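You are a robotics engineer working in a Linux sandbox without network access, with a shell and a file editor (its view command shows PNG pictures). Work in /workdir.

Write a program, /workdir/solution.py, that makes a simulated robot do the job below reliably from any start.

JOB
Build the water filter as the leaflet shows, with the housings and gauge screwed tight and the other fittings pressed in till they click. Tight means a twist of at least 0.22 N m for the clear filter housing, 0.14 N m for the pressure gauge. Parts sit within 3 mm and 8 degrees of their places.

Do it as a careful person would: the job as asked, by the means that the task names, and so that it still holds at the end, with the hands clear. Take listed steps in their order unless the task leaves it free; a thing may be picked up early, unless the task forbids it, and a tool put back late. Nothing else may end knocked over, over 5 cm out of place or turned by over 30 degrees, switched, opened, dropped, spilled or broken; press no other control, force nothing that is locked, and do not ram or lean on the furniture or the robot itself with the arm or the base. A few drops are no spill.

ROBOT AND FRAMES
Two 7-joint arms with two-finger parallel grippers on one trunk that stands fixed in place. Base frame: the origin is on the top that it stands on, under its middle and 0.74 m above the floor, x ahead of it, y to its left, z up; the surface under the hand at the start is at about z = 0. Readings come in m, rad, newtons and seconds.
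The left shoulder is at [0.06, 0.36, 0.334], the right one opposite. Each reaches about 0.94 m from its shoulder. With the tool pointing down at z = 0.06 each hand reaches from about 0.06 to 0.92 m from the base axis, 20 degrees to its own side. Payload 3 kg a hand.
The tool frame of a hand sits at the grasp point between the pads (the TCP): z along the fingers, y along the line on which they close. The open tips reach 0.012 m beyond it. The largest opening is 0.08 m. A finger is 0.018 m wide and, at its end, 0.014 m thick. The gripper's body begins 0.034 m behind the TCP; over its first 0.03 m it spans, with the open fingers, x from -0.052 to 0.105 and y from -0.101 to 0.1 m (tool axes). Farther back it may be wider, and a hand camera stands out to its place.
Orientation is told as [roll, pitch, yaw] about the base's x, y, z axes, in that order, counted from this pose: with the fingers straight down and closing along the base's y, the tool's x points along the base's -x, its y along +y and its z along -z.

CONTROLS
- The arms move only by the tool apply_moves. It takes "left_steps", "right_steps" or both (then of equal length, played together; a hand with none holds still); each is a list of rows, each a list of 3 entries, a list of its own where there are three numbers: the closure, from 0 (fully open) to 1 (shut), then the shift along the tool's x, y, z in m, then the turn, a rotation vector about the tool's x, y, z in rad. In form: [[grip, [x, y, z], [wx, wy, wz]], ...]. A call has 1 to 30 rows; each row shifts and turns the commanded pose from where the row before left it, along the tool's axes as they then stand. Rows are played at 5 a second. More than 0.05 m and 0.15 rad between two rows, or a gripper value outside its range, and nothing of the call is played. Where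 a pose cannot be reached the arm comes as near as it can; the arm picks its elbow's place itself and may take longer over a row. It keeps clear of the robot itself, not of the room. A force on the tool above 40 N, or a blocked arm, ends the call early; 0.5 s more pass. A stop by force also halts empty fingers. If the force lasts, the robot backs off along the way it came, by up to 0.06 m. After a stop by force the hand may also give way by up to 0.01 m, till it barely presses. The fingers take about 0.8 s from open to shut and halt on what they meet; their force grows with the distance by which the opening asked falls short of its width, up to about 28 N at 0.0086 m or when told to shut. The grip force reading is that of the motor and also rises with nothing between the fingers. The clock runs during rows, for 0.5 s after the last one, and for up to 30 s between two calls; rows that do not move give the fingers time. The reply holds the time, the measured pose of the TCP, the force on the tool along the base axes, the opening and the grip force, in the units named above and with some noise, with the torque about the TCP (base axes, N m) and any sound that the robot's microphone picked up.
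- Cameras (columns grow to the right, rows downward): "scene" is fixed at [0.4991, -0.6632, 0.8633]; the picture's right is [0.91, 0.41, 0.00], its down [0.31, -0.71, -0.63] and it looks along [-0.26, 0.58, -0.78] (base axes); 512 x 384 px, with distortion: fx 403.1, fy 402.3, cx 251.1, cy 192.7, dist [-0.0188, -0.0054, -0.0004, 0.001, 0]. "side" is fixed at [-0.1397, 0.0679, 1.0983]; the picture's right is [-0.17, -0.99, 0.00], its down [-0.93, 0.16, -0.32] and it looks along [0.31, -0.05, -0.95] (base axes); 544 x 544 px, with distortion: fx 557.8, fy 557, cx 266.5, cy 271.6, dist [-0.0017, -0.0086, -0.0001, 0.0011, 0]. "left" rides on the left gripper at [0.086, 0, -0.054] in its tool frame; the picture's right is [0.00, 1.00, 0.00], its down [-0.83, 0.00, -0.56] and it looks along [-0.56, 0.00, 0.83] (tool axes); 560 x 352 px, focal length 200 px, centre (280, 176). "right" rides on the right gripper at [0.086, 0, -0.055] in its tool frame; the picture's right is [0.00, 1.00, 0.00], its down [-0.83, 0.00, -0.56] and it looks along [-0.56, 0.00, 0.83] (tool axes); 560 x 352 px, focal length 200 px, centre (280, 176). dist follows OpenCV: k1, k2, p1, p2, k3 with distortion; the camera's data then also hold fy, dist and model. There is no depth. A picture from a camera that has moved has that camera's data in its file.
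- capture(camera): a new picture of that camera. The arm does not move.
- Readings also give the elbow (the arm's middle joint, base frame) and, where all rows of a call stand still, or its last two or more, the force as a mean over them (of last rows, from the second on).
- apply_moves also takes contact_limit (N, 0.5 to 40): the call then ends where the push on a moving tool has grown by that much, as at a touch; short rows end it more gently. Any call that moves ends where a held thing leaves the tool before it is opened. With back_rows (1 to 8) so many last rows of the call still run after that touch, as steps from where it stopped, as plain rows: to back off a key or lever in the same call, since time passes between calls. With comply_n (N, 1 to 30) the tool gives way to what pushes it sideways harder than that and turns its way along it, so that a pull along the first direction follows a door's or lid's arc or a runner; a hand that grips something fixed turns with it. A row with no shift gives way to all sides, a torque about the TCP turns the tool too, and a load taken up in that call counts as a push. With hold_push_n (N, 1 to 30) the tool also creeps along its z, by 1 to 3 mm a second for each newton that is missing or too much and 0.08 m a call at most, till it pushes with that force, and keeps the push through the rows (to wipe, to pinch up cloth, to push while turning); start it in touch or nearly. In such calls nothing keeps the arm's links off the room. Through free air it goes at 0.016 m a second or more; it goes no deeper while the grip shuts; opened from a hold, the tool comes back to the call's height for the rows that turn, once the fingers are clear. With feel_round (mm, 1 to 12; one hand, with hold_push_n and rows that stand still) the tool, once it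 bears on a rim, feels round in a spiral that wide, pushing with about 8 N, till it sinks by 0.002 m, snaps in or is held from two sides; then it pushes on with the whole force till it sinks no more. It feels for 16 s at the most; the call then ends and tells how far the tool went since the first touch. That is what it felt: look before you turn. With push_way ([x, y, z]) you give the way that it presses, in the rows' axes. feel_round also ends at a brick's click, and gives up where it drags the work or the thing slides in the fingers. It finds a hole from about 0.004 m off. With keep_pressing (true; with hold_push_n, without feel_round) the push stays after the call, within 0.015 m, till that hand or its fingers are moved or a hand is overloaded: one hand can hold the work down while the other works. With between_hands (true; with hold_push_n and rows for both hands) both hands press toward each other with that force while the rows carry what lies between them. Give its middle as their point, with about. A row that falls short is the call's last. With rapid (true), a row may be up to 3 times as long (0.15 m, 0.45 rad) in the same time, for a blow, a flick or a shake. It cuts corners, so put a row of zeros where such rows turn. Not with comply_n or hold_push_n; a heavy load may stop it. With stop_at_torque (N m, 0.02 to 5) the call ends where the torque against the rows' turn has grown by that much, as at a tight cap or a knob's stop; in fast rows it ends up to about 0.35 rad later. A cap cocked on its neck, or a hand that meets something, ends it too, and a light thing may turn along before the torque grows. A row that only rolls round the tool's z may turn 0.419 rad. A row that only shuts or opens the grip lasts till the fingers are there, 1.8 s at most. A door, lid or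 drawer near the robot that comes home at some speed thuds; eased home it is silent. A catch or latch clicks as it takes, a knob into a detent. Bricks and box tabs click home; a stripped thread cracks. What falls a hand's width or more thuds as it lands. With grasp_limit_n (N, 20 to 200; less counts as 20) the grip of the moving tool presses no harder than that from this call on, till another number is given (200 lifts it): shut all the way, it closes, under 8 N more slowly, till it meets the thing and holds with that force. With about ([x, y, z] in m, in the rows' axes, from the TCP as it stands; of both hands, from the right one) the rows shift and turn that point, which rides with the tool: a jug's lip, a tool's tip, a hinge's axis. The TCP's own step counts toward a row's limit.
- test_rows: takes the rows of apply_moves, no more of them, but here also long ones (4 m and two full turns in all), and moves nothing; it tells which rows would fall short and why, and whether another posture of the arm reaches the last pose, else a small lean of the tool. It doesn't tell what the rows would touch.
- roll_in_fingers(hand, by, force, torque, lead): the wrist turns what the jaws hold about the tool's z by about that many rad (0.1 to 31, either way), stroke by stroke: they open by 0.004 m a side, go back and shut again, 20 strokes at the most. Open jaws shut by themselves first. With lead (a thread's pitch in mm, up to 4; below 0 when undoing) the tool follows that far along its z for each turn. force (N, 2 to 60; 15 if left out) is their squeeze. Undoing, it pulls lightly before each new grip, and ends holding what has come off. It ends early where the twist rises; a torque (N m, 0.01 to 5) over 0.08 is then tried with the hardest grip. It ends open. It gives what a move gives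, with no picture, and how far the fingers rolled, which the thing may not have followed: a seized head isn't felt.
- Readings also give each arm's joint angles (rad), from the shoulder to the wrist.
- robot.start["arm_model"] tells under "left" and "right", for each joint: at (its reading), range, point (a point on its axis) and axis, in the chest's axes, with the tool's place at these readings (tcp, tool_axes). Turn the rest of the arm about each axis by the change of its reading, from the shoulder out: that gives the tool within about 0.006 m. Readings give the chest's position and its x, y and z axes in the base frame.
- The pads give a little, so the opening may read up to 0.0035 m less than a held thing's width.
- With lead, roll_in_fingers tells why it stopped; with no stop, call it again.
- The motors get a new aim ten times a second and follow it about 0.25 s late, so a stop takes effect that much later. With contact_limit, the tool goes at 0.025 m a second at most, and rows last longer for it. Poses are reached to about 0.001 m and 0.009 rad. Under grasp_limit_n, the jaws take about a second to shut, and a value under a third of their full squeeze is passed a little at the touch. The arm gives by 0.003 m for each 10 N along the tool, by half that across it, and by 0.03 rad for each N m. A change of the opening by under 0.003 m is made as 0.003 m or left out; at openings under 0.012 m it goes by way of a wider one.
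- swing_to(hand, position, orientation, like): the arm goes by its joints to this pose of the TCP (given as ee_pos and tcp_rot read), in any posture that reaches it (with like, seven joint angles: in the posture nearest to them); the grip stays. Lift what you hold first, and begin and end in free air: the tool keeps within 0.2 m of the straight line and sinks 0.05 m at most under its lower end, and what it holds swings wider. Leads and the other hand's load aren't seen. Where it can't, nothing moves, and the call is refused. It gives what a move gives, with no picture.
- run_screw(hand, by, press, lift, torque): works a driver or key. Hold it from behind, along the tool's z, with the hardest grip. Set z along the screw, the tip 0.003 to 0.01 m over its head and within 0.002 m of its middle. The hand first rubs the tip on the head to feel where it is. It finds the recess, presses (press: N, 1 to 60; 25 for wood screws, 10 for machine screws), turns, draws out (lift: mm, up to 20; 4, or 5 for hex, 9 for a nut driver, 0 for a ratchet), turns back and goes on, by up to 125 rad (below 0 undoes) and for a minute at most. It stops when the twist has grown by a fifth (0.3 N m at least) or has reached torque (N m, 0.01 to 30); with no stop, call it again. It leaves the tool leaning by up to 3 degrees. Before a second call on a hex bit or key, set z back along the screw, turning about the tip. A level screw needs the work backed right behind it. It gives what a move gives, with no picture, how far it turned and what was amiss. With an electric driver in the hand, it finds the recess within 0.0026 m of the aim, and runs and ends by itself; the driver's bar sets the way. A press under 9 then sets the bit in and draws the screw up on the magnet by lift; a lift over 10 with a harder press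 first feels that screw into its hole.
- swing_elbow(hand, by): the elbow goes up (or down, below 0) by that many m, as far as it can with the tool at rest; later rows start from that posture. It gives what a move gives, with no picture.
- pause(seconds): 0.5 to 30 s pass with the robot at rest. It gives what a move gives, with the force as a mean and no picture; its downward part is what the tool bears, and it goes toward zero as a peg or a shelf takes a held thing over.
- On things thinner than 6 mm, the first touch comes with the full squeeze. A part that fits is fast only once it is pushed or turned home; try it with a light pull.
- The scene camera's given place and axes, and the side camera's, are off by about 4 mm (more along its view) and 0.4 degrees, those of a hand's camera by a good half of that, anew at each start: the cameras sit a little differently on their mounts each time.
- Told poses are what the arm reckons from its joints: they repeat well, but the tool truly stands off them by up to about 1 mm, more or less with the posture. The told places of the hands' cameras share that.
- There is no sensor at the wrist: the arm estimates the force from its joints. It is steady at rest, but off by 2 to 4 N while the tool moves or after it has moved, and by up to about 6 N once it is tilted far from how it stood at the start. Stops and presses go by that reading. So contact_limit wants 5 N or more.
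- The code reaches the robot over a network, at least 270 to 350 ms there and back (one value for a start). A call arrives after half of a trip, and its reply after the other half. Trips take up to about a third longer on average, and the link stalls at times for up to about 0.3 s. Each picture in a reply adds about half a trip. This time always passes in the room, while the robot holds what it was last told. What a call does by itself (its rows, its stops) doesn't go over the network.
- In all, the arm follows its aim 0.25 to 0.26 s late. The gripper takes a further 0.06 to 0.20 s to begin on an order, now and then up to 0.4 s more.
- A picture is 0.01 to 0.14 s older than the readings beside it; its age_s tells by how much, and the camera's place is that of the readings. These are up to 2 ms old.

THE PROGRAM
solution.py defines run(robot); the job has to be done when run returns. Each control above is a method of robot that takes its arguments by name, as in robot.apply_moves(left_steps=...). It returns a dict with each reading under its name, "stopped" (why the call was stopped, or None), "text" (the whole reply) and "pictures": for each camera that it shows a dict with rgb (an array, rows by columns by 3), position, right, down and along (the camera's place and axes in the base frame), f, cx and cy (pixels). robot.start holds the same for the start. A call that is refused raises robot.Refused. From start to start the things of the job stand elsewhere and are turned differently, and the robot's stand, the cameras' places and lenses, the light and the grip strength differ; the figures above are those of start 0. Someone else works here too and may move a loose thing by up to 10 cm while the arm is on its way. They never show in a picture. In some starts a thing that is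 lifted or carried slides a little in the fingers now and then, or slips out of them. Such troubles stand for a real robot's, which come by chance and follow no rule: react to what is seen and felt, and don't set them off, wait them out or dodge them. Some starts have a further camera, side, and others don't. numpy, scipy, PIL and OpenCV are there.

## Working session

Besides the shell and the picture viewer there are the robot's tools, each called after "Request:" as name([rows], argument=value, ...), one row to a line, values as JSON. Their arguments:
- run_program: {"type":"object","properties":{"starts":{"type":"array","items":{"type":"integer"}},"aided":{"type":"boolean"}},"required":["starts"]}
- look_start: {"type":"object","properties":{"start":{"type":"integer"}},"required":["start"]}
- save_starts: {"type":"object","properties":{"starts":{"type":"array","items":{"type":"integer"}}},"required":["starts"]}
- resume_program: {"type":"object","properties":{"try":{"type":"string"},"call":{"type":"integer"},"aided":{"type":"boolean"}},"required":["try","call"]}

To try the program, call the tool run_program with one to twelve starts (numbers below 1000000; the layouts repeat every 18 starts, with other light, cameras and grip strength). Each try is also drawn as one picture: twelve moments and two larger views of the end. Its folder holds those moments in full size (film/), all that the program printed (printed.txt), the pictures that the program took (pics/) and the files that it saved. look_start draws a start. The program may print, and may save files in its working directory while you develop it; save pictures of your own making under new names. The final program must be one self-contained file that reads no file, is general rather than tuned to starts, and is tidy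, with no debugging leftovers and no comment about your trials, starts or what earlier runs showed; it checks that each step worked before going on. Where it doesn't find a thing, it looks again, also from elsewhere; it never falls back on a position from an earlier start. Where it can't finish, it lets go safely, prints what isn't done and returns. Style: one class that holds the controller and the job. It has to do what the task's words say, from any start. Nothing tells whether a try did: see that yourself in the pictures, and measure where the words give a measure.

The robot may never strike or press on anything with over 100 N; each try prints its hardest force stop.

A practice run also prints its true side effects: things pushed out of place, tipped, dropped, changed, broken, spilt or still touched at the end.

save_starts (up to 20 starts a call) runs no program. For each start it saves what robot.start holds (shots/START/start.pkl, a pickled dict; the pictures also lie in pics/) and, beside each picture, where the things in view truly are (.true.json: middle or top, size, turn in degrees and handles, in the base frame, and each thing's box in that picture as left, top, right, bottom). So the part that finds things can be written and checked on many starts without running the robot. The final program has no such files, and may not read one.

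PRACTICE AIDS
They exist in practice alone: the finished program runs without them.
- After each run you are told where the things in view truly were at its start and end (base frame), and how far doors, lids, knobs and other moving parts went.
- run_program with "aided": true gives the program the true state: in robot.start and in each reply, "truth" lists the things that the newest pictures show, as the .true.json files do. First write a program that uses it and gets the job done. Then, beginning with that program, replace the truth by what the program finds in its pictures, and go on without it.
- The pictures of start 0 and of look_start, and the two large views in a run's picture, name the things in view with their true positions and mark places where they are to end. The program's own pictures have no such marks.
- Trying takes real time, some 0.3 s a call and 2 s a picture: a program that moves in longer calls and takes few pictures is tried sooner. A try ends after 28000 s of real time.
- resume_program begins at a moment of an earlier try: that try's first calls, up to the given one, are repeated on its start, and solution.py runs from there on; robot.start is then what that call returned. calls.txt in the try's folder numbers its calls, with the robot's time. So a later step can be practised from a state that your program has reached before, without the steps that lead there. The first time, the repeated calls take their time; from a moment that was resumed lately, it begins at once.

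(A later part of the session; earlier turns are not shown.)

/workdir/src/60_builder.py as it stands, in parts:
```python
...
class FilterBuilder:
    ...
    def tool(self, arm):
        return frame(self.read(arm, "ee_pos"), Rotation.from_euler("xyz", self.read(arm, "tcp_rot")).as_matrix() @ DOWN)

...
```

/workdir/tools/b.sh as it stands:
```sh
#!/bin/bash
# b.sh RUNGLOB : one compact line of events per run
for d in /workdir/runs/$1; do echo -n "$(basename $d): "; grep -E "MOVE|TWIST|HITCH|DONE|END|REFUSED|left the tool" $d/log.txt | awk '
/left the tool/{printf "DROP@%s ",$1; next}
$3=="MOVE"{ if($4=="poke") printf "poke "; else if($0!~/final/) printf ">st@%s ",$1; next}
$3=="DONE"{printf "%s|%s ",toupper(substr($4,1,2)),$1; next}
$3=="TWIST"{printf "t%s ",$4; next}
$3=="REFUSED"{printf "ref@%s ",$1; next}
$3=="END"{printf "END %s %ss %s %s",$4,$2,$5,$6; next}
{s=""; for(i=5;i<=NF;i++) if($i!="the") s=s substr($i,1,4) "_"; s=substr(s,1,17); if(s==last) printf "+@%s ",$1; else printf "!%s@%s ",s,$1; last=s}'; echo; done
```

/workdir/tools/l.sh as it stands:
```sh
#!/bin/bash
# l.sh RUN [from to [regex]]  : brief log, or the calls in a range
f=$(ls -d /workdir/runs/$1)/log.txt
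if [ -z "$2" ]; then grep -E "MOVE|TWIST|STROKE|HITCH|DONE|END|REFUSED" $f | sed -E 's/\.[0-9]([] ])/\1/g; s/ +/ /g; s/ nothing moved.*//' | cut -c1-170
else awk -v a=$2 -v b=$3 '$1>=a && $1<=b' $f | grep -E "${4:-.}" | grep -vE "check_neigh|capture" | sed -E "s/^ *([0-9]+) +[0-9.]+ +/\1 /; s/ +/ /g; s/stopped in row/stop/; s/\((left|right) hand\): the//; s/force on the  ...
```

```bash
cd /workdir && cat src/34_search.py
```

```text
# --------------------------------------------------------- finding things

CLEAR_SCORE = {"base": 1.5, "leaflet": 1.6, "grey board": 1.3, "blue board": 1.45, "spout": 1.45, "elbow": 1.5}
PLAIN = ("white", "steel", "black")
MOUNT_DOUBT = (0.003, 0.003)


def grain_map(view):
    """How strongly, and along which doubled angle, edges run near each pixel."""
    xx, yy, xy = (cv2.transform(a * b, np.ones((1, 3))) for a, b in
                  ((view.slope_x, view.slope_x), (view.slope_y, view.slope_y), (view.slope_x, view.slope_y)))
    scale = view.free / (1.3 * cv2.GaussianBlur(xx + yy, (0, 0), 2.5) + 2 * view.faint ** 2)
    return cv2.GaussianBlur(cv2.merge([(yy - xx) * scale, -2 * xy * scale]), (0, 0), 1.2)


def read_view(picture, mount, tool, opening):
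    view = make_view(picture, mount, tool, opening)
    view.tones, view.grain = tone_map(view), grain_map(view)
    return view


@functools.lru_cache(None)
def probes(kind):
    """A few points of a thing's faces, edges and axes, enough to rate many poses quickly."""
    shape = SHAPES[kind]
    faces = skin(shape, 400)
    colours, picks, weights = np.array(faces.colours), [], []
    for colour in sorted(set(faces.colours) - {None}):
        own = np.flatnonzero(colours == colour)
        share = len(own) / len(colours)
        chosen = own[np.unique(np.linspace(0, len(own) - 1, 8 + int(90 * share)).astype(int))]
        picks += list(chosen)
        weights += [(share + 0.18) / len(chosen)] * len(chosen)
    main = "white" if kind == "gauge" else max(set(colours[picks]), key=list(colours).count)
    stride = 1 + (len(shape.points) + 2 * len(shape.side_rod)) // 110
    rims, side_rod = shape.points[::stride], shape.side_rod[::stride]
    ways = np.array([way for way in itertools.product((-1, 0, 1), repeat=3) if any(way)])
    open_to = np.array([cast(shape, shape.middle + way, rims - shape.middle - way, 0.15 * MM).min(1) > 1 for way in ways])
    return Record(points=faces.points[picks], normals=faces.normals[picks], weights=np.array(weights) / sum(weights),
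                  colours=colours[picks], main_colour=main, hull=np.vstack([faces.points[::4], rims]), rims=rims,
                  rim_ways=shape.tangents[::stride], ways=ways / np.linalg.norm(ways, axis=1)[:, None], open_to=open_to,
                  spine=shape.start[side_rod] + shape.axis[side_rod] * shape.side_height[::stride, None], side_rod=side_rod)


def rate_poses(kind, poses, views):
    """How well the colours and edges of the views agree with the thing at each pose; about 1 at best."""
    shape, probe = SHAPES[kind], probes(kind)
    total, weight = np.zeros(len(poses)), np.full(len(poses), 1e-6)
    tangents = np.float32(np.vstack([probe.rim_ways] + [shape.axis[probe.side_rod]] * 2).T)
    for view in views:
        height, width = view.tones.shape
        seen = inverse(camera_pose(view))[:3] @ poses
        eyes = np.float32(-np.einsum("nij,ni->nj", seen[:, :, :3], seen[:, :, 3]))
        turns, shifts = np.split(np.float32(lens_of(view) @ seen), [3], axis=2)

        def places(points):
            x, y, z = (turns @ np.float32(points) + shifts).transpose(1, 0, 2)
            x, y = x / np.maximum(z, 1e-3), y / np.maximum(z, 1e-3)
            return x, y, np.int32(y.clip(0, height - 1) + 0.5) * width + np.int32(x.clip(0, width - 1) + 0.5)

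        tones = view.tones.ravel()[places(probe.points.T)[2]]
        facing = np.maximum(eyes @ probe.normals.T - np.sum(probe.points * probe.normals, 1), 0) * probe.weights
        match = np.empty(tones.shape, np.float32)
        for colour in set(probe.colours):
            match[:, probe.colours == colour] = TONE_TABLE[colour][tones[:, probe.colours == colour]]
        shown = facing * (tones != UNSEEN) / (facing.sum(1, keepdims=True) + 1e-9)

        across = np.cross(shape.axis, eyes[:, None] - shape.start)
        across = (across * (shape.radius / (np.linalg.norm(across, axis=2) + 1e-9))[..., None])[:, probe.side_rod]
        edges = np.concatenate([np.broadcast_to(probe.rims, (len(poses),) + probe.rims.shape),
                                probe.spine + across, probe.spine - across], 1)
        x, y, index = places(edges.transpose(0, 2, 1))
        dx, dy, dz = (turns @ tangents).transpose(1, 0, 2)
        dx, dy = dx - x * dz, dy - y * dz
        run = np.hypot(dx, dy) + 1e-9
        grain = view.grain.reshape(-1, 2)[index]
        along = (grain[..., 0] * (dx * dx - dy * dy) + grain[..., 1] * 2 * dx * dy) / run ** 2
        run[:, :len(probe.rims)] *= probe.open_to[np.argmax((eyes - shape.middle) @ probe.ways.T, 1)]

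        nearness = 1 / np.linalg.norm(eyes - shape.middle, axis=1).clip(0.15) ** 2
        total += nearness * (0.5 * np.sum(shown * match, 1) + np.sum(run * along, 1) / run.sum(1))
        weight += nearness * (0.1 + 0.9 * shown.sum(1))
    return total / weight


def patches(kind, views, low, high, others):
    """Yields clusters of points at which the views agree on the thing's main colour, the likeliest first."""
    reach, colour = SHAPES[kind].reach, probes(kind).main_colour
    step, heights = max(0.003, reach / 15), np.linspace(0.005, 1.6 * min(reach, 0.06), 8)
    columns, rows = np.int32((np.subtract(high, low)[:2]) / step) + 1
    spots = np.stack(np.meshgrid(low[0] + step * np.arange(columns), low[1] + step * np.arange(rows), heights), -1)
    bulky = ("housing", "leaflet", *COLLARS) + ("base",) * (colour in PLAIN)
    hulls = [carry(thing.pose, probes(thing.kind).hull) for thing in others if thing.kind in bulky]
    tally = np.zeros((rows, columns, len(heights), 2), np.float32)
    for view in views:
        bare = view.free.copy()
        for corners in hulls:
            corners = corners[local(camera_pose(view), corners)[:, 2] > 0.03]
            if len(corners):
                cv2.fillConvexPoly(bare, cv2.convexHull(np.int32(project(view, corners))), 0)
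        camera = lens_of(view) @ inverse(camera_pose(view))[:3]
        image = cv2.merge([TONE_TABLE[colour][view.tones] * bare, bare])
        for k, height in enumerate(heights):
            plane = camera @ np.array([[step, 0, low[0]], [0, step, low[1]], [0, 0, height], [0, 0, 1]])
            tally[:, :, k] += cv2.warpPerspective(image, plane, (columns, rows), flags=cv2.WARP_INVERSE_MAP | cv2.INTER_LINEAR)
    votes = (tally[..., 0] / (tally[..., 1] + 0.5)) ** 2
    likely = votes > 0.05
    votes[likely] *= room_round([t for t in others if "board" not in t.kind], spots[likely]) > 0.004
    for twin in (thing for thing in others if thing.kind == kind):
        votes *= np.linalg.norm(spots[..., :2] - middle_of(twin)[:2], axis=3) > 0.04
    wider = cv2.getStructuringElement(cv2.MORPH_ELLIPSE, (2 * int(1.1 * reach / step) + 1,) * 2)
    peaks = cv2.morphologyEx(cv2.GaussianBlur(votes, (0, 0), 0.25 * reach / step), cv2.MORPH_TOPHAT, wider).max(2)
    while peaks.max() > 0.005:
        away = np.linalg.norm(spots[..., 0, :2] - spots[np.unravel_index(peaks.argmax(), peaks.shape)][0, :2], axis=2)
        peaks[away < reach] = 0
        yield spots[away < 0.8 * reach].reshape(-1, 3), votes[away < 0.8 * reach].ravel().astype(float) ** 2 + 1e-9


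def scatter(kind, spots, votes, count, dice):
    """Random poses of a thing at rest that pass through the spots."""
    probe = probes(kind)
    yaw, spin = dice.uniform(-math.pi, math.pi, (2, count))
    draw = dice.random(count) * (kind not in FURNITURE)
    tilt = np.where(draw < 0.25, 0, np.where(draw < 0.65, math.pi / 2, np.arccos(dice.uniform(-1, 1, count))))
    spin = np.where(draw < 0.65, np.sign(spin) * tilt, spin)
    yaw = yaw / 5 - math.pi / 2 if kind in FURNITURE and kind != "base" else yaw
    poses = np.tile(np.eye(4), (count, 1, 1))
    poses[:, :3, :3] = Rotation.from_euler("ZYZ", np.column_stack([yaw, tilt, spin])).as_matrix()
    anchors = dice.choice(probe.points[probe.colours == probe.main_colour], (12, count)).mean(0)
    through = dice.choice(spots, (12, count), p=votes / votes.sum()).mean(0)
    poses[:, :3, 3] = through - np.einsum("nij,nj->ni", poses[:, :3, :3], anchors)
    poses[:, 2, 3] = 0 if kind in FURNITURE else poses[:, 2, 3] + dice.uniform(0, 0.016, count) - foot_of(kind, poses)
    return poses


def foot_of(kind, poses):
    return (poses[..., 2, :3] @ probes(kind).hull.T).min(-1) + poses[..., 2, 3]


def landmarks(kind, poses):
    """Points of a thing that tell its poses apart, whatever its turn about a round axis."""
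    shape = SHAPES[kind]
    ways = [Z, -Z] + [X] * (kind not in ROUND)
    return (poses[:, :3, :3] @ (shape.middle + 0.7 * shape.reach * np.array(ways)).T + poses[:, :3, 3:]).reshape(len(poses), -1)


def climb(kind, poses, rate, dice, keep=15, rounds=11):
    """Improves the best of the poses by ever smaller random steps. Gives a few unlike ones, the best first."""
    shape, flat = SHAPES[kind], kind in FURNITURE
    scores = rate(poses)
    for stage in np.linspace(0, 1, rounds):
        marks, open_scores, best = landmarks(kind, poses), scores.copy(), []
        while len(best) < keep * 0.2 ** stage and np.isfinite(open_scores.max()):
            best.append(open_scores.argmax())
            open_scores[np.linalg.norm(marks - marks[best[-1]], axis=1) < 0.6 * shape.reach] = -np.inf
        poses, scores = poses[best], scores[best]
        if stage == 1:
            return poses
        young = np.repeat(poses, 14 * keep // max(len(poses), keep // 3), 0)
        steps = 0.25 * 0.25 ** stage * dice.standard_t(3, (len(young), 6)) * (dice.random((len(young), 6)) < 0.6)
        steps *= (0.08, 0.08, 0, 0, 0, 0.5) if flat else np.append(shape.half.clip(0.012, 0.04), (1.3, 1.3, 1.3))
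        change = np.tile(np.eye(4), (len(young), 1, 1))
        change[:, :3, :3] = Rotation.from_rotvec(steps[:, 3:]).as_matrix()
        pivots = dice.choice(probes(kind).points, (2, len(young))).mean(0)
        change[:, :3, 3] = steps[:, :3] + pivots - np.einsum("nij,nj->ni", change[:, :3, :3], pivots)
        young = young @ change
        poses, scores = np.concatenate([poses, young]), np.concatenate([scores, rate(young)])


def leeway(shift, spin, axes=np.eye(3)):
    """How far a pose may be off: metres along and radians about the given axes."""
    return np.kron(np.eye(2), axes) * np.concatenate([np.ones(3) * shift, np.ones(3) * spin])


def refine(sightings, spreads=(2.5, 2, 1.5, 1, 1), mounts=()):
    """Moves things, and camera mounts, within their leeway till their outlines lie on the pictures' edges.

    A sighting is a view and a thing with shape, pose, leeway and screens. Each thing is also given
    `fit`, the share of its outline that lies on an edge, and `shown`, the length of that outline.
    """
    things = list({id(thing): thing for _, thing in sightings}.values())
    columns = {id(item): 6 * k + np.arange(6) for k, item in enumerate(things + list(mounts))}
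    moved = np.zeros(6 * len(columns))
    for spread in spreads:
        stiffness, pull = np.eye(len(moved)), -moved
        for thing in things:
            thing.fit, thing.shown = 0.0, 1e-9
        for view, thing in sightings:
            points, pixels, normals = trace(view, thing.shape, thing.pose, thing.screens)
            if len(points) < 4:
                continue
            offsets, clear = find_edges(view, pixels, normals, spread)
            rates, camera = pixel_rates(view, points, normals), camera_pose(view)
            slopes = np.hstack([rates, np.cross(points - carry(thing.pose, thing.shape.middle), rates)]) @ thing.leeway
            index = columns[id(thing)]
            if id(view.mount) in columns:
                turning = np.cross(points - camera[:3, 3], rates)
                slopes = np.hstack([slopes, -np.hstack([rates, turning]) @ leeway(*MOUNT_DOUBT, camera[:3, :3])])
                index = np.concatenate([index, columns[id(view.mount)]])
            weights = clear / (1 + (offsets / (0.6 * spread)) ** 2) ** 2 / (0.5 + spread) ** 2 * min(1, 150 / len(points))
            stiffness[np.ix_(index, index)] += slopes.T @ (slopes * weights[:, None])
            pull[index] += slopes.T @ (weights * offsets)
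            zoom = np.linalg.norm(rates, axis=1) * MM
            thing.fit += np.sum(zoom * clear / (1 + (offsets / (0.8 + 0.3 * zoom)) ** 4))
            thing.shown += zoom.sum()
        step = np.linalg.solve(stiffness, pull)
        moved += step
        for thing in things:
            change = thing.leeway @ step[columns[id(thing)]]
            thing.pose = shifted(turned(thing.pose, turn(change[3:]), carry(thing.pose, thing.shape.middle)), change[:3])
            thing.fit /= thing.shown
        for mount in mounts:
            change = leeway(*MOUNT_DOUBT) @ step[columns[id(mount)]]
            mount.error = mount.error @ frame(change[:3], turn(change[3:]))


def make_thing(kind, pose, play=None, screens=()):
    return Record(kind=kind, shape=SHAPES[kind], pose=pose, leeway=play, screens=list(screens), fit=0.0, shown=0.0)


def middle_of(thing):
    return carry(thing.pose, thing.shape.middle)


def room_round(things, points, enough=0.03):
    """Distances from points to the nearest of the things, as far as they are under `enough`."""
    room = np.full(len(points), enough)
    for thing in things:
        own = local(thing.pose, points)
        near = np.flatnonzero(np.all(np.abs(own - thing.shape.middle) < thing.shape.half + enough, 1))
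        if len(near):
            room[near] = np.minimum(room[near], clearance(thing.shape, own[near]))
    return room


def best_views(views, place, count=5):
    ranked = sorted(views, key=lambda view: length(camera_pose(view)[:3, 3] - place) + (not in_sight(view, place[None])[0]))
    return ranked[:count]


def socket_feet(kind, things):
    """Where the foot of a fitting is when it stands in one of the boards' sockets."""
    stem, radius = STEMS.get(kind, (0, 0))
    return [carry(thing.pose, np.array([x, y, top - stem]) * MM) for thing in things
            for x, y, top, bore in SOCKETS.get(thing.kind, ()) if 0 < bore - radius < 1]


def likely_poses(kind, things, dice):
    """Guesses for the things whose colour alone does not give them away."""
    if kind == "leaflet":
        return [frame((x, y, 0), turn(yaw * Z)) for x, y, yaw in dice.uniform((0.45, -0.2, -1.75), (0.75, 0.3, -1.4), (600, 3))]
    return [frame(foot, turn(spin * Z) @ turn(0.06 * Y)) for foot in socket_feet(kind, things)
            for spin in np.arange(0, 2 * math.pi, 0.1) if kind == "spout"]


def resting(kind, others):
    """A rating of how natural poses are for a thing at rest, and the leeway that it has there."""
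    feet = np.reshape(socket_feet(kind, others), (-1, 1, 3))
    twins = np.reshape([middle_of(thing) for thing in others if thing.kind == kind], (-1, 1, 3))

    def natural(poses):
        foot = foot_of(kind, poses)
        afloat = np.clip(foot - 0.018, 0, 0.005) + np.maximum(-0.002 - foot, 0)
        averted = (poses[:, 0, 1] < 0.7) * (kind in FURNITURE[1:])
        socketed = np.exp(-np.sum((poses[:, :3, 3] - feet) ** 2, 2) / 0.003 ** 2).sum(0) * (poses[:, 2, 2] > 0.98)
        middles = poses[:, :3, :3] @ SHAPES[kind].middle + poses[:, :3, 3]
        taken = np.sum(np.linalg.norm(middles - twins, axis=2) < 0.02, 0)
        return 0.03 * (poses[:, 2, 2] > 0.99) + 0.3 * socketed - 20 * afloat - averted - taken

    return natural, leeway((0.01, 0.01, 0), 0.05 * Z) if kind in FURNITURE else leeway(0.004, 0.15)


def settle(kind, poses, views, others, dice, prior=None):
    """The thing at the best pose to be reached from the guesses, with a `score` of about 1 if it is there."""
    def rate(poses):
        return rate_poses(kind, poses, views) + natural(poses)

    natural, play = prior or resting(kind, others)
    views = best_views(views, carry(poses.mean(0), SHAPES[kind].middle), 10 if kind == "leaflet" else 5)
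    found = [make_thing(kind, pose, play, others) for pose in climb(kind, poses, rate, dice)]
    for thing in found:
        refine([(view, thing) for view in views])
        overlap = np.mean(room_round(others, carry(thing.pose, probes(kind).hull)) < -0.003)
        halo = middle_of(thing) + 1.2 * thing.shape.reach * np.array([level(k * math.pi / 8) for k in range(16)])
        alike = np.mean([TONE_TABLE[probes(kind).main_colour][tones_at(view, halo)] for view in views])
        evidence = rate(thing.pose[None])[0] + thing.fit - 0.4 * alike
        thing.score = evidence / CLEAR_SCORE.get(kind, 1.75) - min(0.3, 2 * overlap)
    return max(found, key=lambda thing: thing.score)


def search(kind, views, low, high, others, dice, hints=(), tries=6):
    """Looks for a thing within an area, first at the hinted poses. Gives the best match, or None."""
    found = [settle(kind, np.array(hints), views, others, dice)] if len(hints) else []
    for spots, votes in itertools.islice(patches(kind, views, low, high, others), tries):
        if any(thing.score > 0.9 for thing in found):
            break
        found.append(settle(kind, scatter(kind, spots, votes, 600, dice), views, others, dice))
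    best = max(found, key=lambda thing: thing.score, default=None)
    if best:
        again = scatter(kind, middle_of(best)[None], np.ones(1), 900 if best.score < 1 else 200, dice)
        flips = [best.pose @ turned(np.eye(4), turn(math.pi * axis), best.shape.middle + slide * MM * Z)
                 for axis in ([Z] if kind in FURNITURE else [X, Y, Z, unit(X + Z), unit(X - Z)]) for slide in (-9, -4, 0, 4)]
        best = settle(kind, np.concatenate([again, flips, [best.pose]]), views, others, dice)
    return best


def pad_sighting(view):
    """The open fingers in their own camera's picture: they show how that camera sits on its mount."""
    pads = Record(shape=PAD_LINES, pose=view.tool, leeway=leeway(1e-4, 0), screens=[])
    return Record(**{**vars(view), "free": np.ones_like(view.free)}), pads


def table_edge(views, origin, outward, span):
    """How far from the origin the wooden top ends in one direction, judged over a strip to the left of that line."""
    steps = np.arange(0, 0.6, 0.004)
    spots = origin + steps[:, None, None] * outward + np.linspace(0, span, 40)[:, None] * np.cross(Z, outward)
    tones = np.array([tones_at(view, spots) for view in views])
    wooden = (TONE_TABLE["wood"] + TONE_TABLE["orange"])[tones] - 0.3 * (tones != UNSEEN)
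    return steps[np.argmax(np.cumsum(wooden.sum((0, 2))))]
```

```bash
cd /workdir && cat > tools/s.sh <<'E'
#!/bin/bash
# s.sh RUN from to [regex] : compact calls
/workdir/tools/l.sh "$@" | grep -vE "way c|genexpr" | sed -E 's/ e(\[[^]]*\]) \[[^]]*\]/ e\1/; s/\{stop_at_torque: ([0-9.]+)[^}]*\}/T\1/; s/\{contact_limit: ([0-9]+)\}/C\1/; s/ *force on the tool.*//; s/(swing \[[^]]*\]) e\[[^]]*\]/\1/; s/ Mz [-0-9.]+//; s/RuntimeError the //; s/ fit / /' | awk '/ fitted /{n++; if(n%4==1){k=$0; ks=substr($4,2); b=""; bs=0; next} s=substr($4,2); if(s>bs){bs=s;b=$0}; if(n%4==0){print k; if(bs>ks+0.1) print b " SLID"}; next} {print}' | cut -c1-150
E
chmod +x tools/s.sh; tools/s.sh 018_start1 498 527 "MOVE|fit|search|HITCH|op 5[0-9]|op [0-3]"; tools/s.sh 018_start13 369 462 "MOVE|fit|prior|search|HITCH|stop|REFUS"
```

```text
498 HITCH fingers met something beside the housing 
505 search housing s0.71 f0.65 [354.4 247.7 34.9] err[2.4 18.7 -4.1] tilt 100.3/78
509 search housing s0.79 f0.67 [354.3 247.7 34.3] err[2.3 18.7 -4.7] tilt 100.7/78
509 MOVE housing left [357.8 303.5 35.2] tilt41 op51 c1.3 -> left [336.6 135.6 155.7] tilt60 op51 c4.5 final w31 tips96 gc1.5 cpu40 real3212
512 . l 1 [357.7 303.3 155.3] e[0.1 -0.1 0.2] F [-2.0, -1.3, 2.5] op 51.0 
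513 approach housing s0.89 f0.57 d[-0.7 1.3 0.0] [353.6 249.0 33.7] err[1.6 20.0 -5.3] tilt 100.7/78
514 . l 2 [357.5 304.7 97.0] e[-0.3 -0.1 -0.5] F [-1.2, -1.3, 1.3] op 51.0 
515 approach housing s0.87 f0.58 d[-0.2 0.6 0.0] [353.4 249.6 33.7] err[1.4 20.6 -5.3] tilt 100.9/78
516 . l 1 [357.9 305.7 95.0] e[0.5 0.4 0.7] F [-1.7, -2.1, 1.1] op 51.0 
517 . l 15 C8 [357.7 305.4 35.3] e[0.3 -0.0 0.2] F [-0.7, -3.0, 0.5] op 51.0 
518 . l 1 [357.7 305.3 35.3] e[0.2 -0.1 0.1] F [-0.5, -3.0, 0.5] op 0.0 
519 . l 1 [357.7 305.3 35.3] e[0.2 -0.1 0.1] F [-0.5, -3.0, 0.5] op 51.3 
519 HITCH fingers did not get the housing 
520 . l 3 [358.7 305.4 154.9] e[1.1 -0.0 -0.3] F [-2.1, -2.3, -0.7] op 51.3 
521 . l swing [404.7 164.0 221.5] F [-0.7, -0.9, 2.2] op 51.3 dq0.03
527 search housing s0.85 f0.67 [353.9 247.4 36.3] err[1.9 18.4 -2.7] tilt 102.1/78
527 MOVE housing left [353.8 178.2 55.9] tilt19 op51 c4.8 -> left [326.3 120.6 151.0] tilt90 op51 c4.1 final w31 tips96 gc1.5 cpu41 real3264
369 MOVE elbow left [378.2 529.9 25.1] tilt50 op55 c3.1 -> left [370.9 -152.5 45.9] tilt42 op55 c9.8 w37 tips21 gc0.3 cpu41 real1500
374 approach elbow s1.12 f0.65 d[0.9 -0.8 0.0] [395.8 529.3 17.0] err[0.8 -0.7 1.0] tilt 91.4/90 yaw 94.2/-85.0
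376 approach elbow s1.20 f0.69 d[-0.0 0.1 -0.0] [395.8 529.3 17.0] err[0.8 -0.7 1.0] tilt 91.5/90 yaw 94.5/-85.0
378 . l 7 C8 [379.2 528.4 25.9] e[0.1 -0.6 0.9] F [-2.6, -0.5, 0.8] op 54.9 ! head pan, tilt: [0.143, 1.093] stop 7
383 REFUSED swing_to it found no way there; nothing moved {hand: left, position: [0.37091090517910097, -0.1525375991475861, 0.22593991336295846], orie
386 prior elbow [371.5 -161.4 208.0] err[-0.5 1.6 -1.0] tilt 0.1/1 yaw -179.7/-2.0
386 fitted elbow s0.89 f0.55 d[0.1 -0.2 0.1] [371.6 -161.6 208.2] err[-0.4 1.4 -0.8] tilt 0.2/1 yaw -179.7/-2.0
386 fitted elbow s1.07 f0.68 d[0.3 -0.3 -0.4] [371.8 -164.3 208.6] err[-0.2 -1.3 -0.4] tilt 0.7/1 yaw -179.7/-2.0 SLID
386 track blue board s0.99 f0.63 d[0.7 2.9 -0.2] [387.5 -199.8 14.3] err[-0.5 2.2 -0.7] tilt 0.0/0 yaw -87.4/-87.0
388 prior elbow [372.7 -157.3 54.9] err[-0.3 -2.3 -0.1] tilt 0.3/0 yaw 179.8/-3.0
388 fitted elbow s1.06 f0.65 d[-0.1 -0.2 0.1] [372.7 -157.5 55.0] err[-0.3 -2.5 -0.0] tilt 0.3/0 yaw 179.7/-3.0
388 track blue board s0.91 f0.57 d[0.4 0.1 -0.5] [387.9 -199.7 14.0] err[-0.1 2.3 -1.0] tilt 0.0/0 yaw -87.7/-87.0
392 MOVE elbow left [372.4 -157.2 41.5] tilt15 op55 c0.2 -> left [455.4 113.5 67.6] tilt15 op55 c3.1 final w37 tips18 gc0.0 cpu42 real1617
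395 approach elbow s0.14 f0.11 d[0.0 0.4 -0.0] [372.4 -156.7 29.0] err[11.4 -2.7 11.0] tilt 0.1/43 yaw 179.5/-3.0
395 HITCH elbow is not where it was 
402 search elbow s1.04 f0.61 [360.1 -154.2 17.5] err[-0.9 -0.2 -0.5] tilt 42.9/43 yaw 177.3/-3.0
402 MOVE elbow left [357.9 -154.3 35.2] tilt13 op36 c0.9 -> left [380.4 -160.3 42.9] tilt30 op36 c9.6 w18 tips18 gc0.5 cpu43 real1645
405 approach elbow s1.01 f0.62 d[0.2 -0.1 -0.0] [360.3 -154.3 19.0] err[-0.7 -0.3 1.0] tilt 42.7/43 yaw 177.3/-3.0
407 approach elbow s1.13 f0.69 d[-0.0 0.1 -0.0] [360.2 -154.2 19.0] err[-0.8 -0.2 1.0] tilt 42.9/43 yaw 177.6/-3.0
414 prior elbow [389.8 -160.1 178.9] err[-0.2 -0.1 0.9] tilt 0.1/0 yaw 0.3/-180.0
414 fitted elbow s0.93 f0.62 d[0.3 -0.2 -1.1] [390.2 -160.4 177.7] err[0.2 -0.4 -0.3] tilt 0.3/0 yaw 0.0/-180.0
414 track grey board s1.06 f0.65 d[-0.1 -0.1 -0.2] [386.9 -202.1 10.8] tilt0.0
416 prior elbow [390.1 -160.2 56.2] err[0.1 -0.2 0.2] tilt 0.4/0 yaw -0.3/180.0
416 fitted elbow s0.99 f0.69 d[0.0 -0.2 -0.9] [390.2 -160.4 55.3] err[0.2 -0.4 -0.7] tilt 0.2/0 yaw -0.5/180.0
416 track grey board s1.11 f0.75 d[0.5 -0.4 -0.7] [387.4 -202.5 10.3] tilt0.0
420 MOVE elbow left [390.2 -160.7 41.2] tilt15 op55 c1.0 -> left [455.4 113.5 67.6] tilt15 op55 c1.8 final w37 tips18 gc0.0 cpu43 real1702
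424 approach elbow s0.07 f0.10 d[-0.0 0.2 -0.0] [390.1 -160.5 28.8] err[-12.9 -19.5 12.8] tilt 0.0/90 yaw -0.0/137.0
424 HITCH elbow is not where it was 
431 search elbow s0.87 f0.51 [403.1 -140.9 15.6] err[0.1 0.1 -0.4] tilt 88.0/90 yaw -45.1/137.0
431 MOVE elbow right [413.8 -130.3 25.8] tilt28 op55 c2.7 -> right [382.8 -148.6 44.1] tilt60 op55 c16.4 w37 tips21 gc1.1 cpu51 real1736
435 approach elbow s1.10 f0.73 d[-1.3 -0.2 -0.0] [401.8 -141.1 16.7] err[-1.2 -0.1 0.7] tilt 88.1/90 yaw -44.2/137.0
437 approach elbow s1.08 f0.75 d[0.0 -0.2 -0.1] [401.8 -141.3 16.6] err[-1.2 -0.3 0.6] tilt 88.7/90 yaw -43.7/137.0
444 prior elbow [376.5 -152.6 178.8] err[1.5 0.4 -0.2] tilt 0.2/1 yaw 120.2/-55.0
444 fitted elbow s0.88 f0.54 d[-0.6 -0.2 -0.1] [375.8 -152.8 178.7] err[0.8 0.2 -0.3] tilt 0.5/1 yaw 120.0/-55.0
444 fitted elbow s1.19 f0.73 d[0.0 0.1 -1.1] [373.9 -154.0 177.0] err[-1.1 -1.0 -2.0] tilt 6.0/1 yaw 120.6/-55.0 SLID
444 track blue board s1.19 f0.76 d[0.1 -1.4 -0.1] [388.1 -201.1 14.4] err[0.1 0.9 -0.6] tilt 0.0/0 yaw -87.5/-87.0
444 HITCH elbow needs another stance 
444 MOVE elbow held -> right [368.4 -164.3 47.3] tilt54 op55 c21.0 w37 tips21 gc1.1 cpu53 real1802
446 prior elbow [375.8 -168.6 179.1] err[0.8 -1.6 -1.9] tilt 0.1/6 yaw -119.9/64.0
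446 fitted elbow s1.11 f0.74 d[-0.4 0.3 -0.3] [375.4 -168.2 178.8] err[0.4 -1.2 -2.2] tilt 0.2/6 yaw -119.6/64.0
446 track blue board s1.27 f0.72 d[-2.1 -0.3 -0.2] [385.9 -201.4 14.3] err[-2.1 0.6 -0.7] tilt 0.0/0 yaw -87.4/-87.0
448 prior elbow [373.6 -169.3 54.4] err[0.6 -1.3 -2.6] tilt 0.2/6 yaw -120.2/64.0
448 fitted elbow s1.21 f0.81 d[-0.2 0.1 -0.3] [373.4 -169.2 54.0] err[0.4 -1.2 -3.0] tilt 0.3/6 yaw -119.9/64.0
448 track blue board s1.20 f0.66 d[-1.2 0.6 -0.2] [384.7 -200.8 14.3] err[-3.3 1.2 -0.7] tilt 0.0/0 yaw -87.5/-87.0
452 MOVE elbow right [372.7 -168.6 41.1] tilt15 op55 c0.3 -> right [455.4 113.5 67.6] tilt15 op55 c3.0 final w37 tips18 gc0.0 cpu53 real1834
455 approach elbow s0.19 f0.16 d[0.7 -1.0 0.0] [373.4 -169.6 28.7] err[-6.6 13.4 12.7] tilt 0.1/90 yaw -120.1/28.0
455 HITCH elbow is not where it was 
462 search elbow s0.89 f0.53 [379.2 -183.3 15.5] err[-0.8 -0.3 -0.5] tilt 92.2/90 yaw -152.3/28.0
462 MOVE elbow right [385.2 -197.9 28.0] tilt33 op45 c7.3 -> right [366.6 -163.5 44.1] tilt60 op55 c24.3 w37 tips21 gc2.8 cpu59 real1865
```

```bash
cd /workdir
cd tools && export OMP_NUM_THREADS=1 && (python fits.py 018_start1 018_start2 018_start7 018_start8 > /tmp/f1 2>&1 & python fits.py 018_start12 018_start13 018_start15 018_start16 > /tmp/f2 2>&1; wait); cat /tmp/f1 /tmp/f2 | grep -v "Not done"; cat lib.py t_cal.py t_find.py
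```

```text
/workdir/runs/018_start1/solution.py:1782: UserWarning: Gimbal lock detected. Setting third angle to zero since it is not possible to uniquely determine all angles.
  self.travel(stance)
The left arm is not clear yet: the housing needs another stance.
import glob as _g
for _f in sorted(_g.glob('/workdir/src/[1-5]*.py')): exec(compile(open(_f).read(),_f,'exec'))
from data import *
def tool_of(read,h): return frame(read[h+'_ee_pos'],Rotation.from_euler('xyz',read[h+'_tcp_rot']).as_matrix()@DOWN)
def new_mount(): return Record(error=np.eye(4),doubt=8,white=np.ones(3))
def views_of(shots,mounts=None):
    mounts=mounts or {h:new_mount() for h in ('left','right')}
    out=[]
    for s in shots:
        v=make_view(s['pic'],mounts[s['h']],tool_of(s['read'],s['h']),s['read'][s['h']+'_opening']); v.raw=s['pic']['rgb']; v.h=s['h']; v.truth=s.get('truth'); out.append(v)
    return out
def draw(view,items,scale=3,box=None,gain=None,col=(255,255,0)):
    P=[trace(view,sh,po)[1] for sh,po in items]
    if box is None:
        A=np.vstack(P)
        if not len(A): return np.zeros((8,8,3),np.uint8)
        box=[max(0,int(A[:,0].min()-8)),max(0,int(A[:,1].min()-8)),int(A[:,0].max()+9),int(A[:,1].max()+9)]
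    im=view.raw[box[1]:box[3],box[0]:box[2]].astype(np.float32)
    if scale>50: scale=scale/max(im.shape[:2])
    im=np.clip(im*(gain or 240/np.percentile(im,99.5)),0,255).astype(np.uint8)
    im=cv2.resize(im,None,fx=scale,fy=scale,interpolation=cv2.INTER_CUBIC)
    for p in np.vstack(P) if P else []:
        cv2.circle(im,tuple(np.round(((p-box[:2]+0.5)*scale-0.5)*16).astype(int).tolist()),10,col,-1,cv2.LINE_AA,4)
    return im
def cal_views(s):
    c=pickle.load(open('/workdir/view/cal.pkl','rb'))[s]
    m={h:new_mount() for h in ('left','right')}
    for h in m: m[h].error=c[h]; m[h].doubt=3
    return views_of(load(s)['shots'],m),c['base']
PAL=dict(wood=(120,80,30),white=(255,255,255),cream=(255,255,120),clear=(120,230,255),grey=(110,110,110),black=(0,0,0),azure=(70,100,160),blue=(0,0,255),red=(255,0,0),orange=(255,140,0),green=(0,220,0))
def labels(v):
    T=dict(TONE_TABLE); T['black']=T['black']-0.7*T['grey']
    rest=1-sum(T[n] for n in PAL)
    L=sum(T[n][:,None]*np.array(c) for n,c in PAL.items())+rest[:,None]*np.array((200,0,200))
    return L.clip(0,255).astype(np.uint8)[v.tones]
DECKPTS=np.array([(x,y,34) for x in (-125,-43,43,125) for y in (-15,10,55)])*MM
def col_views(s):
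    W,B=cal_views(s)
    for V in (W[:6],W[6:]):
        for v in V: v.tones=tone_map(v); v.grain=grain_map(v)
    return W,B
def crop(v,c,r,size=260,items=()):
    p=project(v,np.array(c)); d=local(camera_pose(v),c)[2]; k=r*200/d
    M=np.array([[2*k/size,0,p[0]-k],[0,2*k/size,p[1]-k]])
    im=cv2.warpAffine(v.raw,M,(size,size),flags=cv2.INTER_CUBIC|cv2.WARP_INVERSE_MAP).astype(float)
    im=np.clip(im*240/(1+np.percentile(im,99.5)),0,255).astype(np.uint8)
    for sh,po in items:
        for q in trace(v,sh,po)[1]: cv2.circle(im,tuple(np.round((q-p+k)*size/2/k*16).astype(int).tolist()),12,(255,0,255),-1,cv2.LINE_AA,4)
    return im
BASE=SHAPES['base']
import sys
from measure import *
for s in eval(sys.argv[1]):
    W=views_of(load(s)['shots']); C=pickle.load(open('/workdir/view/cal.pkl','rb'))[s]; dice=np.random.default_rng(0); M=[W[0].mount,W[6].mount]
    def err(): return ' '.join(str(np.round(((m.error-C[h])@[0,0,.12,1])[:3]*1000,1)) for m,h in zip(M,('left','right')))
    for v in W: v.tones=tone_map(v); v.grain=grain_map(v)
    b=search('base',W,(0.1,-.3),(.6,.3),[],dice); sc=b.score
    S=[(v,b) for v in W]
    refine(S,(6,5,4,3,2,2,1.5,1),M); e1=err()
    P=[pad_sighting(v) for v in W]
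    refine(P[::2]+S,(3,2,1.5,1,1,.7),M); f=[round(np.mean([p.fit for v,p in Q]),2).item() for Q in (P[:6:2],P[6::2])]
    print(s,'%.2f %.2f'%(sc,b.fit),e1,f,'|',err(),np.round((b.pose-C['base'])[:2,3]*1000,1))
import sys,time
from measure import *
NAMES={'grey board':'grey parts','blue board':'blue parts'}
ORDER=['base','grey board','blue board','leaflet']+['housing']*3+['ring']*3+['green','black','cream','stopper','knob','gauge','elbow','spout']
mid=middle_of; RB=[make_thing('robot',np.eye(4))]
def survey(W,dice,T=None):
    known=[]
    for kind in ORDER:
        t0=time.time(); hints=[]
        if kind=='spout': hints=[known[2].pose@frame((.045,.092,.011),turn(Z*a)@turn(Y*.06)) for a in np.arange(0,6.28,.1)]
        if kind=='leaflet': hints=[frame((dice.uniform(.45,.75),dice.uniform(-.2,.3),0),turn(Z*dice.normal(-1.57,.1))) for _ in range(600)]
        lo,hi=(0.12,-0.6),(0.66,0.62)
        if len(known)>3:
            c=known[1 if kind in ('housing','ring','stopper','elbow') else 2].pose[:3,3]; lo,hi=c-0.2,c+0.2
        t=search(kind,W,lo,hi,known+RB,dice,hints)
        if not t or t.score<0.8: t=max([x for x in (t,search(kind,W,(0.12,-0.6),(0.66,0.62),known+RB,dice,hints,12)) if x],key=lambda t:t.score)
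        known.append(t); t.took=time.time()-t0
    return known
if __name__=='__main__':
  for s in eval(sys.argv[1]):
    W,B=col_views(s); T=truth(s); dice=np.random.default_rng(int(sys.argv[2]) if len(sys.argv)>2 else 1); t0=time.time()
    K=survey(W,dice); line=''
    used=[]
    for t in K:
        b=min([b for b in named(T,NAMES.get(t.kind,t.kind)) if not any(u['name']==b['name'] and length(np.subtract(u['centre'],b['centre']))<.02 for u in used)],key=lambda b:length(b['centre']-mid(t))); used.append(b)
        e=length(b['centre']-mid(t))*1000,angle_between(t.pose[:3,2],Z)/DEG-b['tilt'],wrap(azimuth_of(t.pose[:3,0])-b['yaw']*DEG)/DEG*(t.shape.reach>.12)
        if t.kind in('ring','cream','black','green'): e=e[0],min(abs(e[1]),abs(180-e[1]-2*b['tilt'])),0
        if e[0]>4 or 8<abs(e[1]) or abs(e[2])>3: 
            line+=f' BAD:{t.kind}[{t.score:.2f} d%.0f t%.0f y%.0f]'%e
            mont([crop(v,b['centre'],t.shape.reach*1.3,220,[(t.shape,t.pose)]) for v in best_views(W,np.array(b['centre']),4)],f'/tmp/bad_{s}_{t.kind[:4]}.png',4)
        elif t.score<0.9: line+=f' {t.kind} {t.score:.2f}'
    print(s,f'{time.time()-t0:.0f}s',line,flush=True)
    pickle.dump([(k.kind,k.pose) for k in K],open(f'/workdir/view/found{s}.pkl','wb'))
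```

```bash
cd /workdir && wc -l src/* && ls tools runs
```

```text
   250 src/10_geometry.py
    93 src/20_models.py
    93 src/30_vision.py
    76 src/32_colour.py
   321 src/34_search.py
    35 src/36_track.py
   113 src/40_arm.py
   334 src/42_plan.py
   108 src/44_ways.py
   589 src/60_builder.py
    73 src/90_dev.py
  2085 total
runs:
002_start3
003_start3
004_start4
005_start0
005_start1
005_start2
005_start3
005_start4
005_start5
005_start6
005_start7
005_start8
006_start10
006_start11
006_start12
006_start13
006_start14
006_start15
006_start16
006_start17
006_start9
007_start7
008_start25
008_start43
008_start61
008_start7
008_start79
009_start0
009_start1
009_start19
009_start25
009_start37
009_start55
009_start7
010_start19
010_start37
010_start55
011_start8
012_start0
012_start18
012_start36
013_start1
013_start7
014_start1
014_start19
014_start25
014_start43
014_start7
015_start1
016_start1
017_start1
018_start1
018_start12
018_start13
018_start15
018_start16
018_start2
018_start7
018_start8

tools:
_a.py
b.sh
bad.sh
basic.py
build.sh
crop.py
data.py
ed.py
exp.py
fits.py
l.sh
lib.py
m_all.py
m_base.py
m_cal.py
m_pad.py
m_parts.py
m_spout.py
measure.py
mont.py
par.sh
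pics.py
replay.py
s.sh
show.py
t.py
t_cal.py
t_find.py
t_ik.py
t_plan.py
t_probe.py
top.py
truths.py
why.py
```

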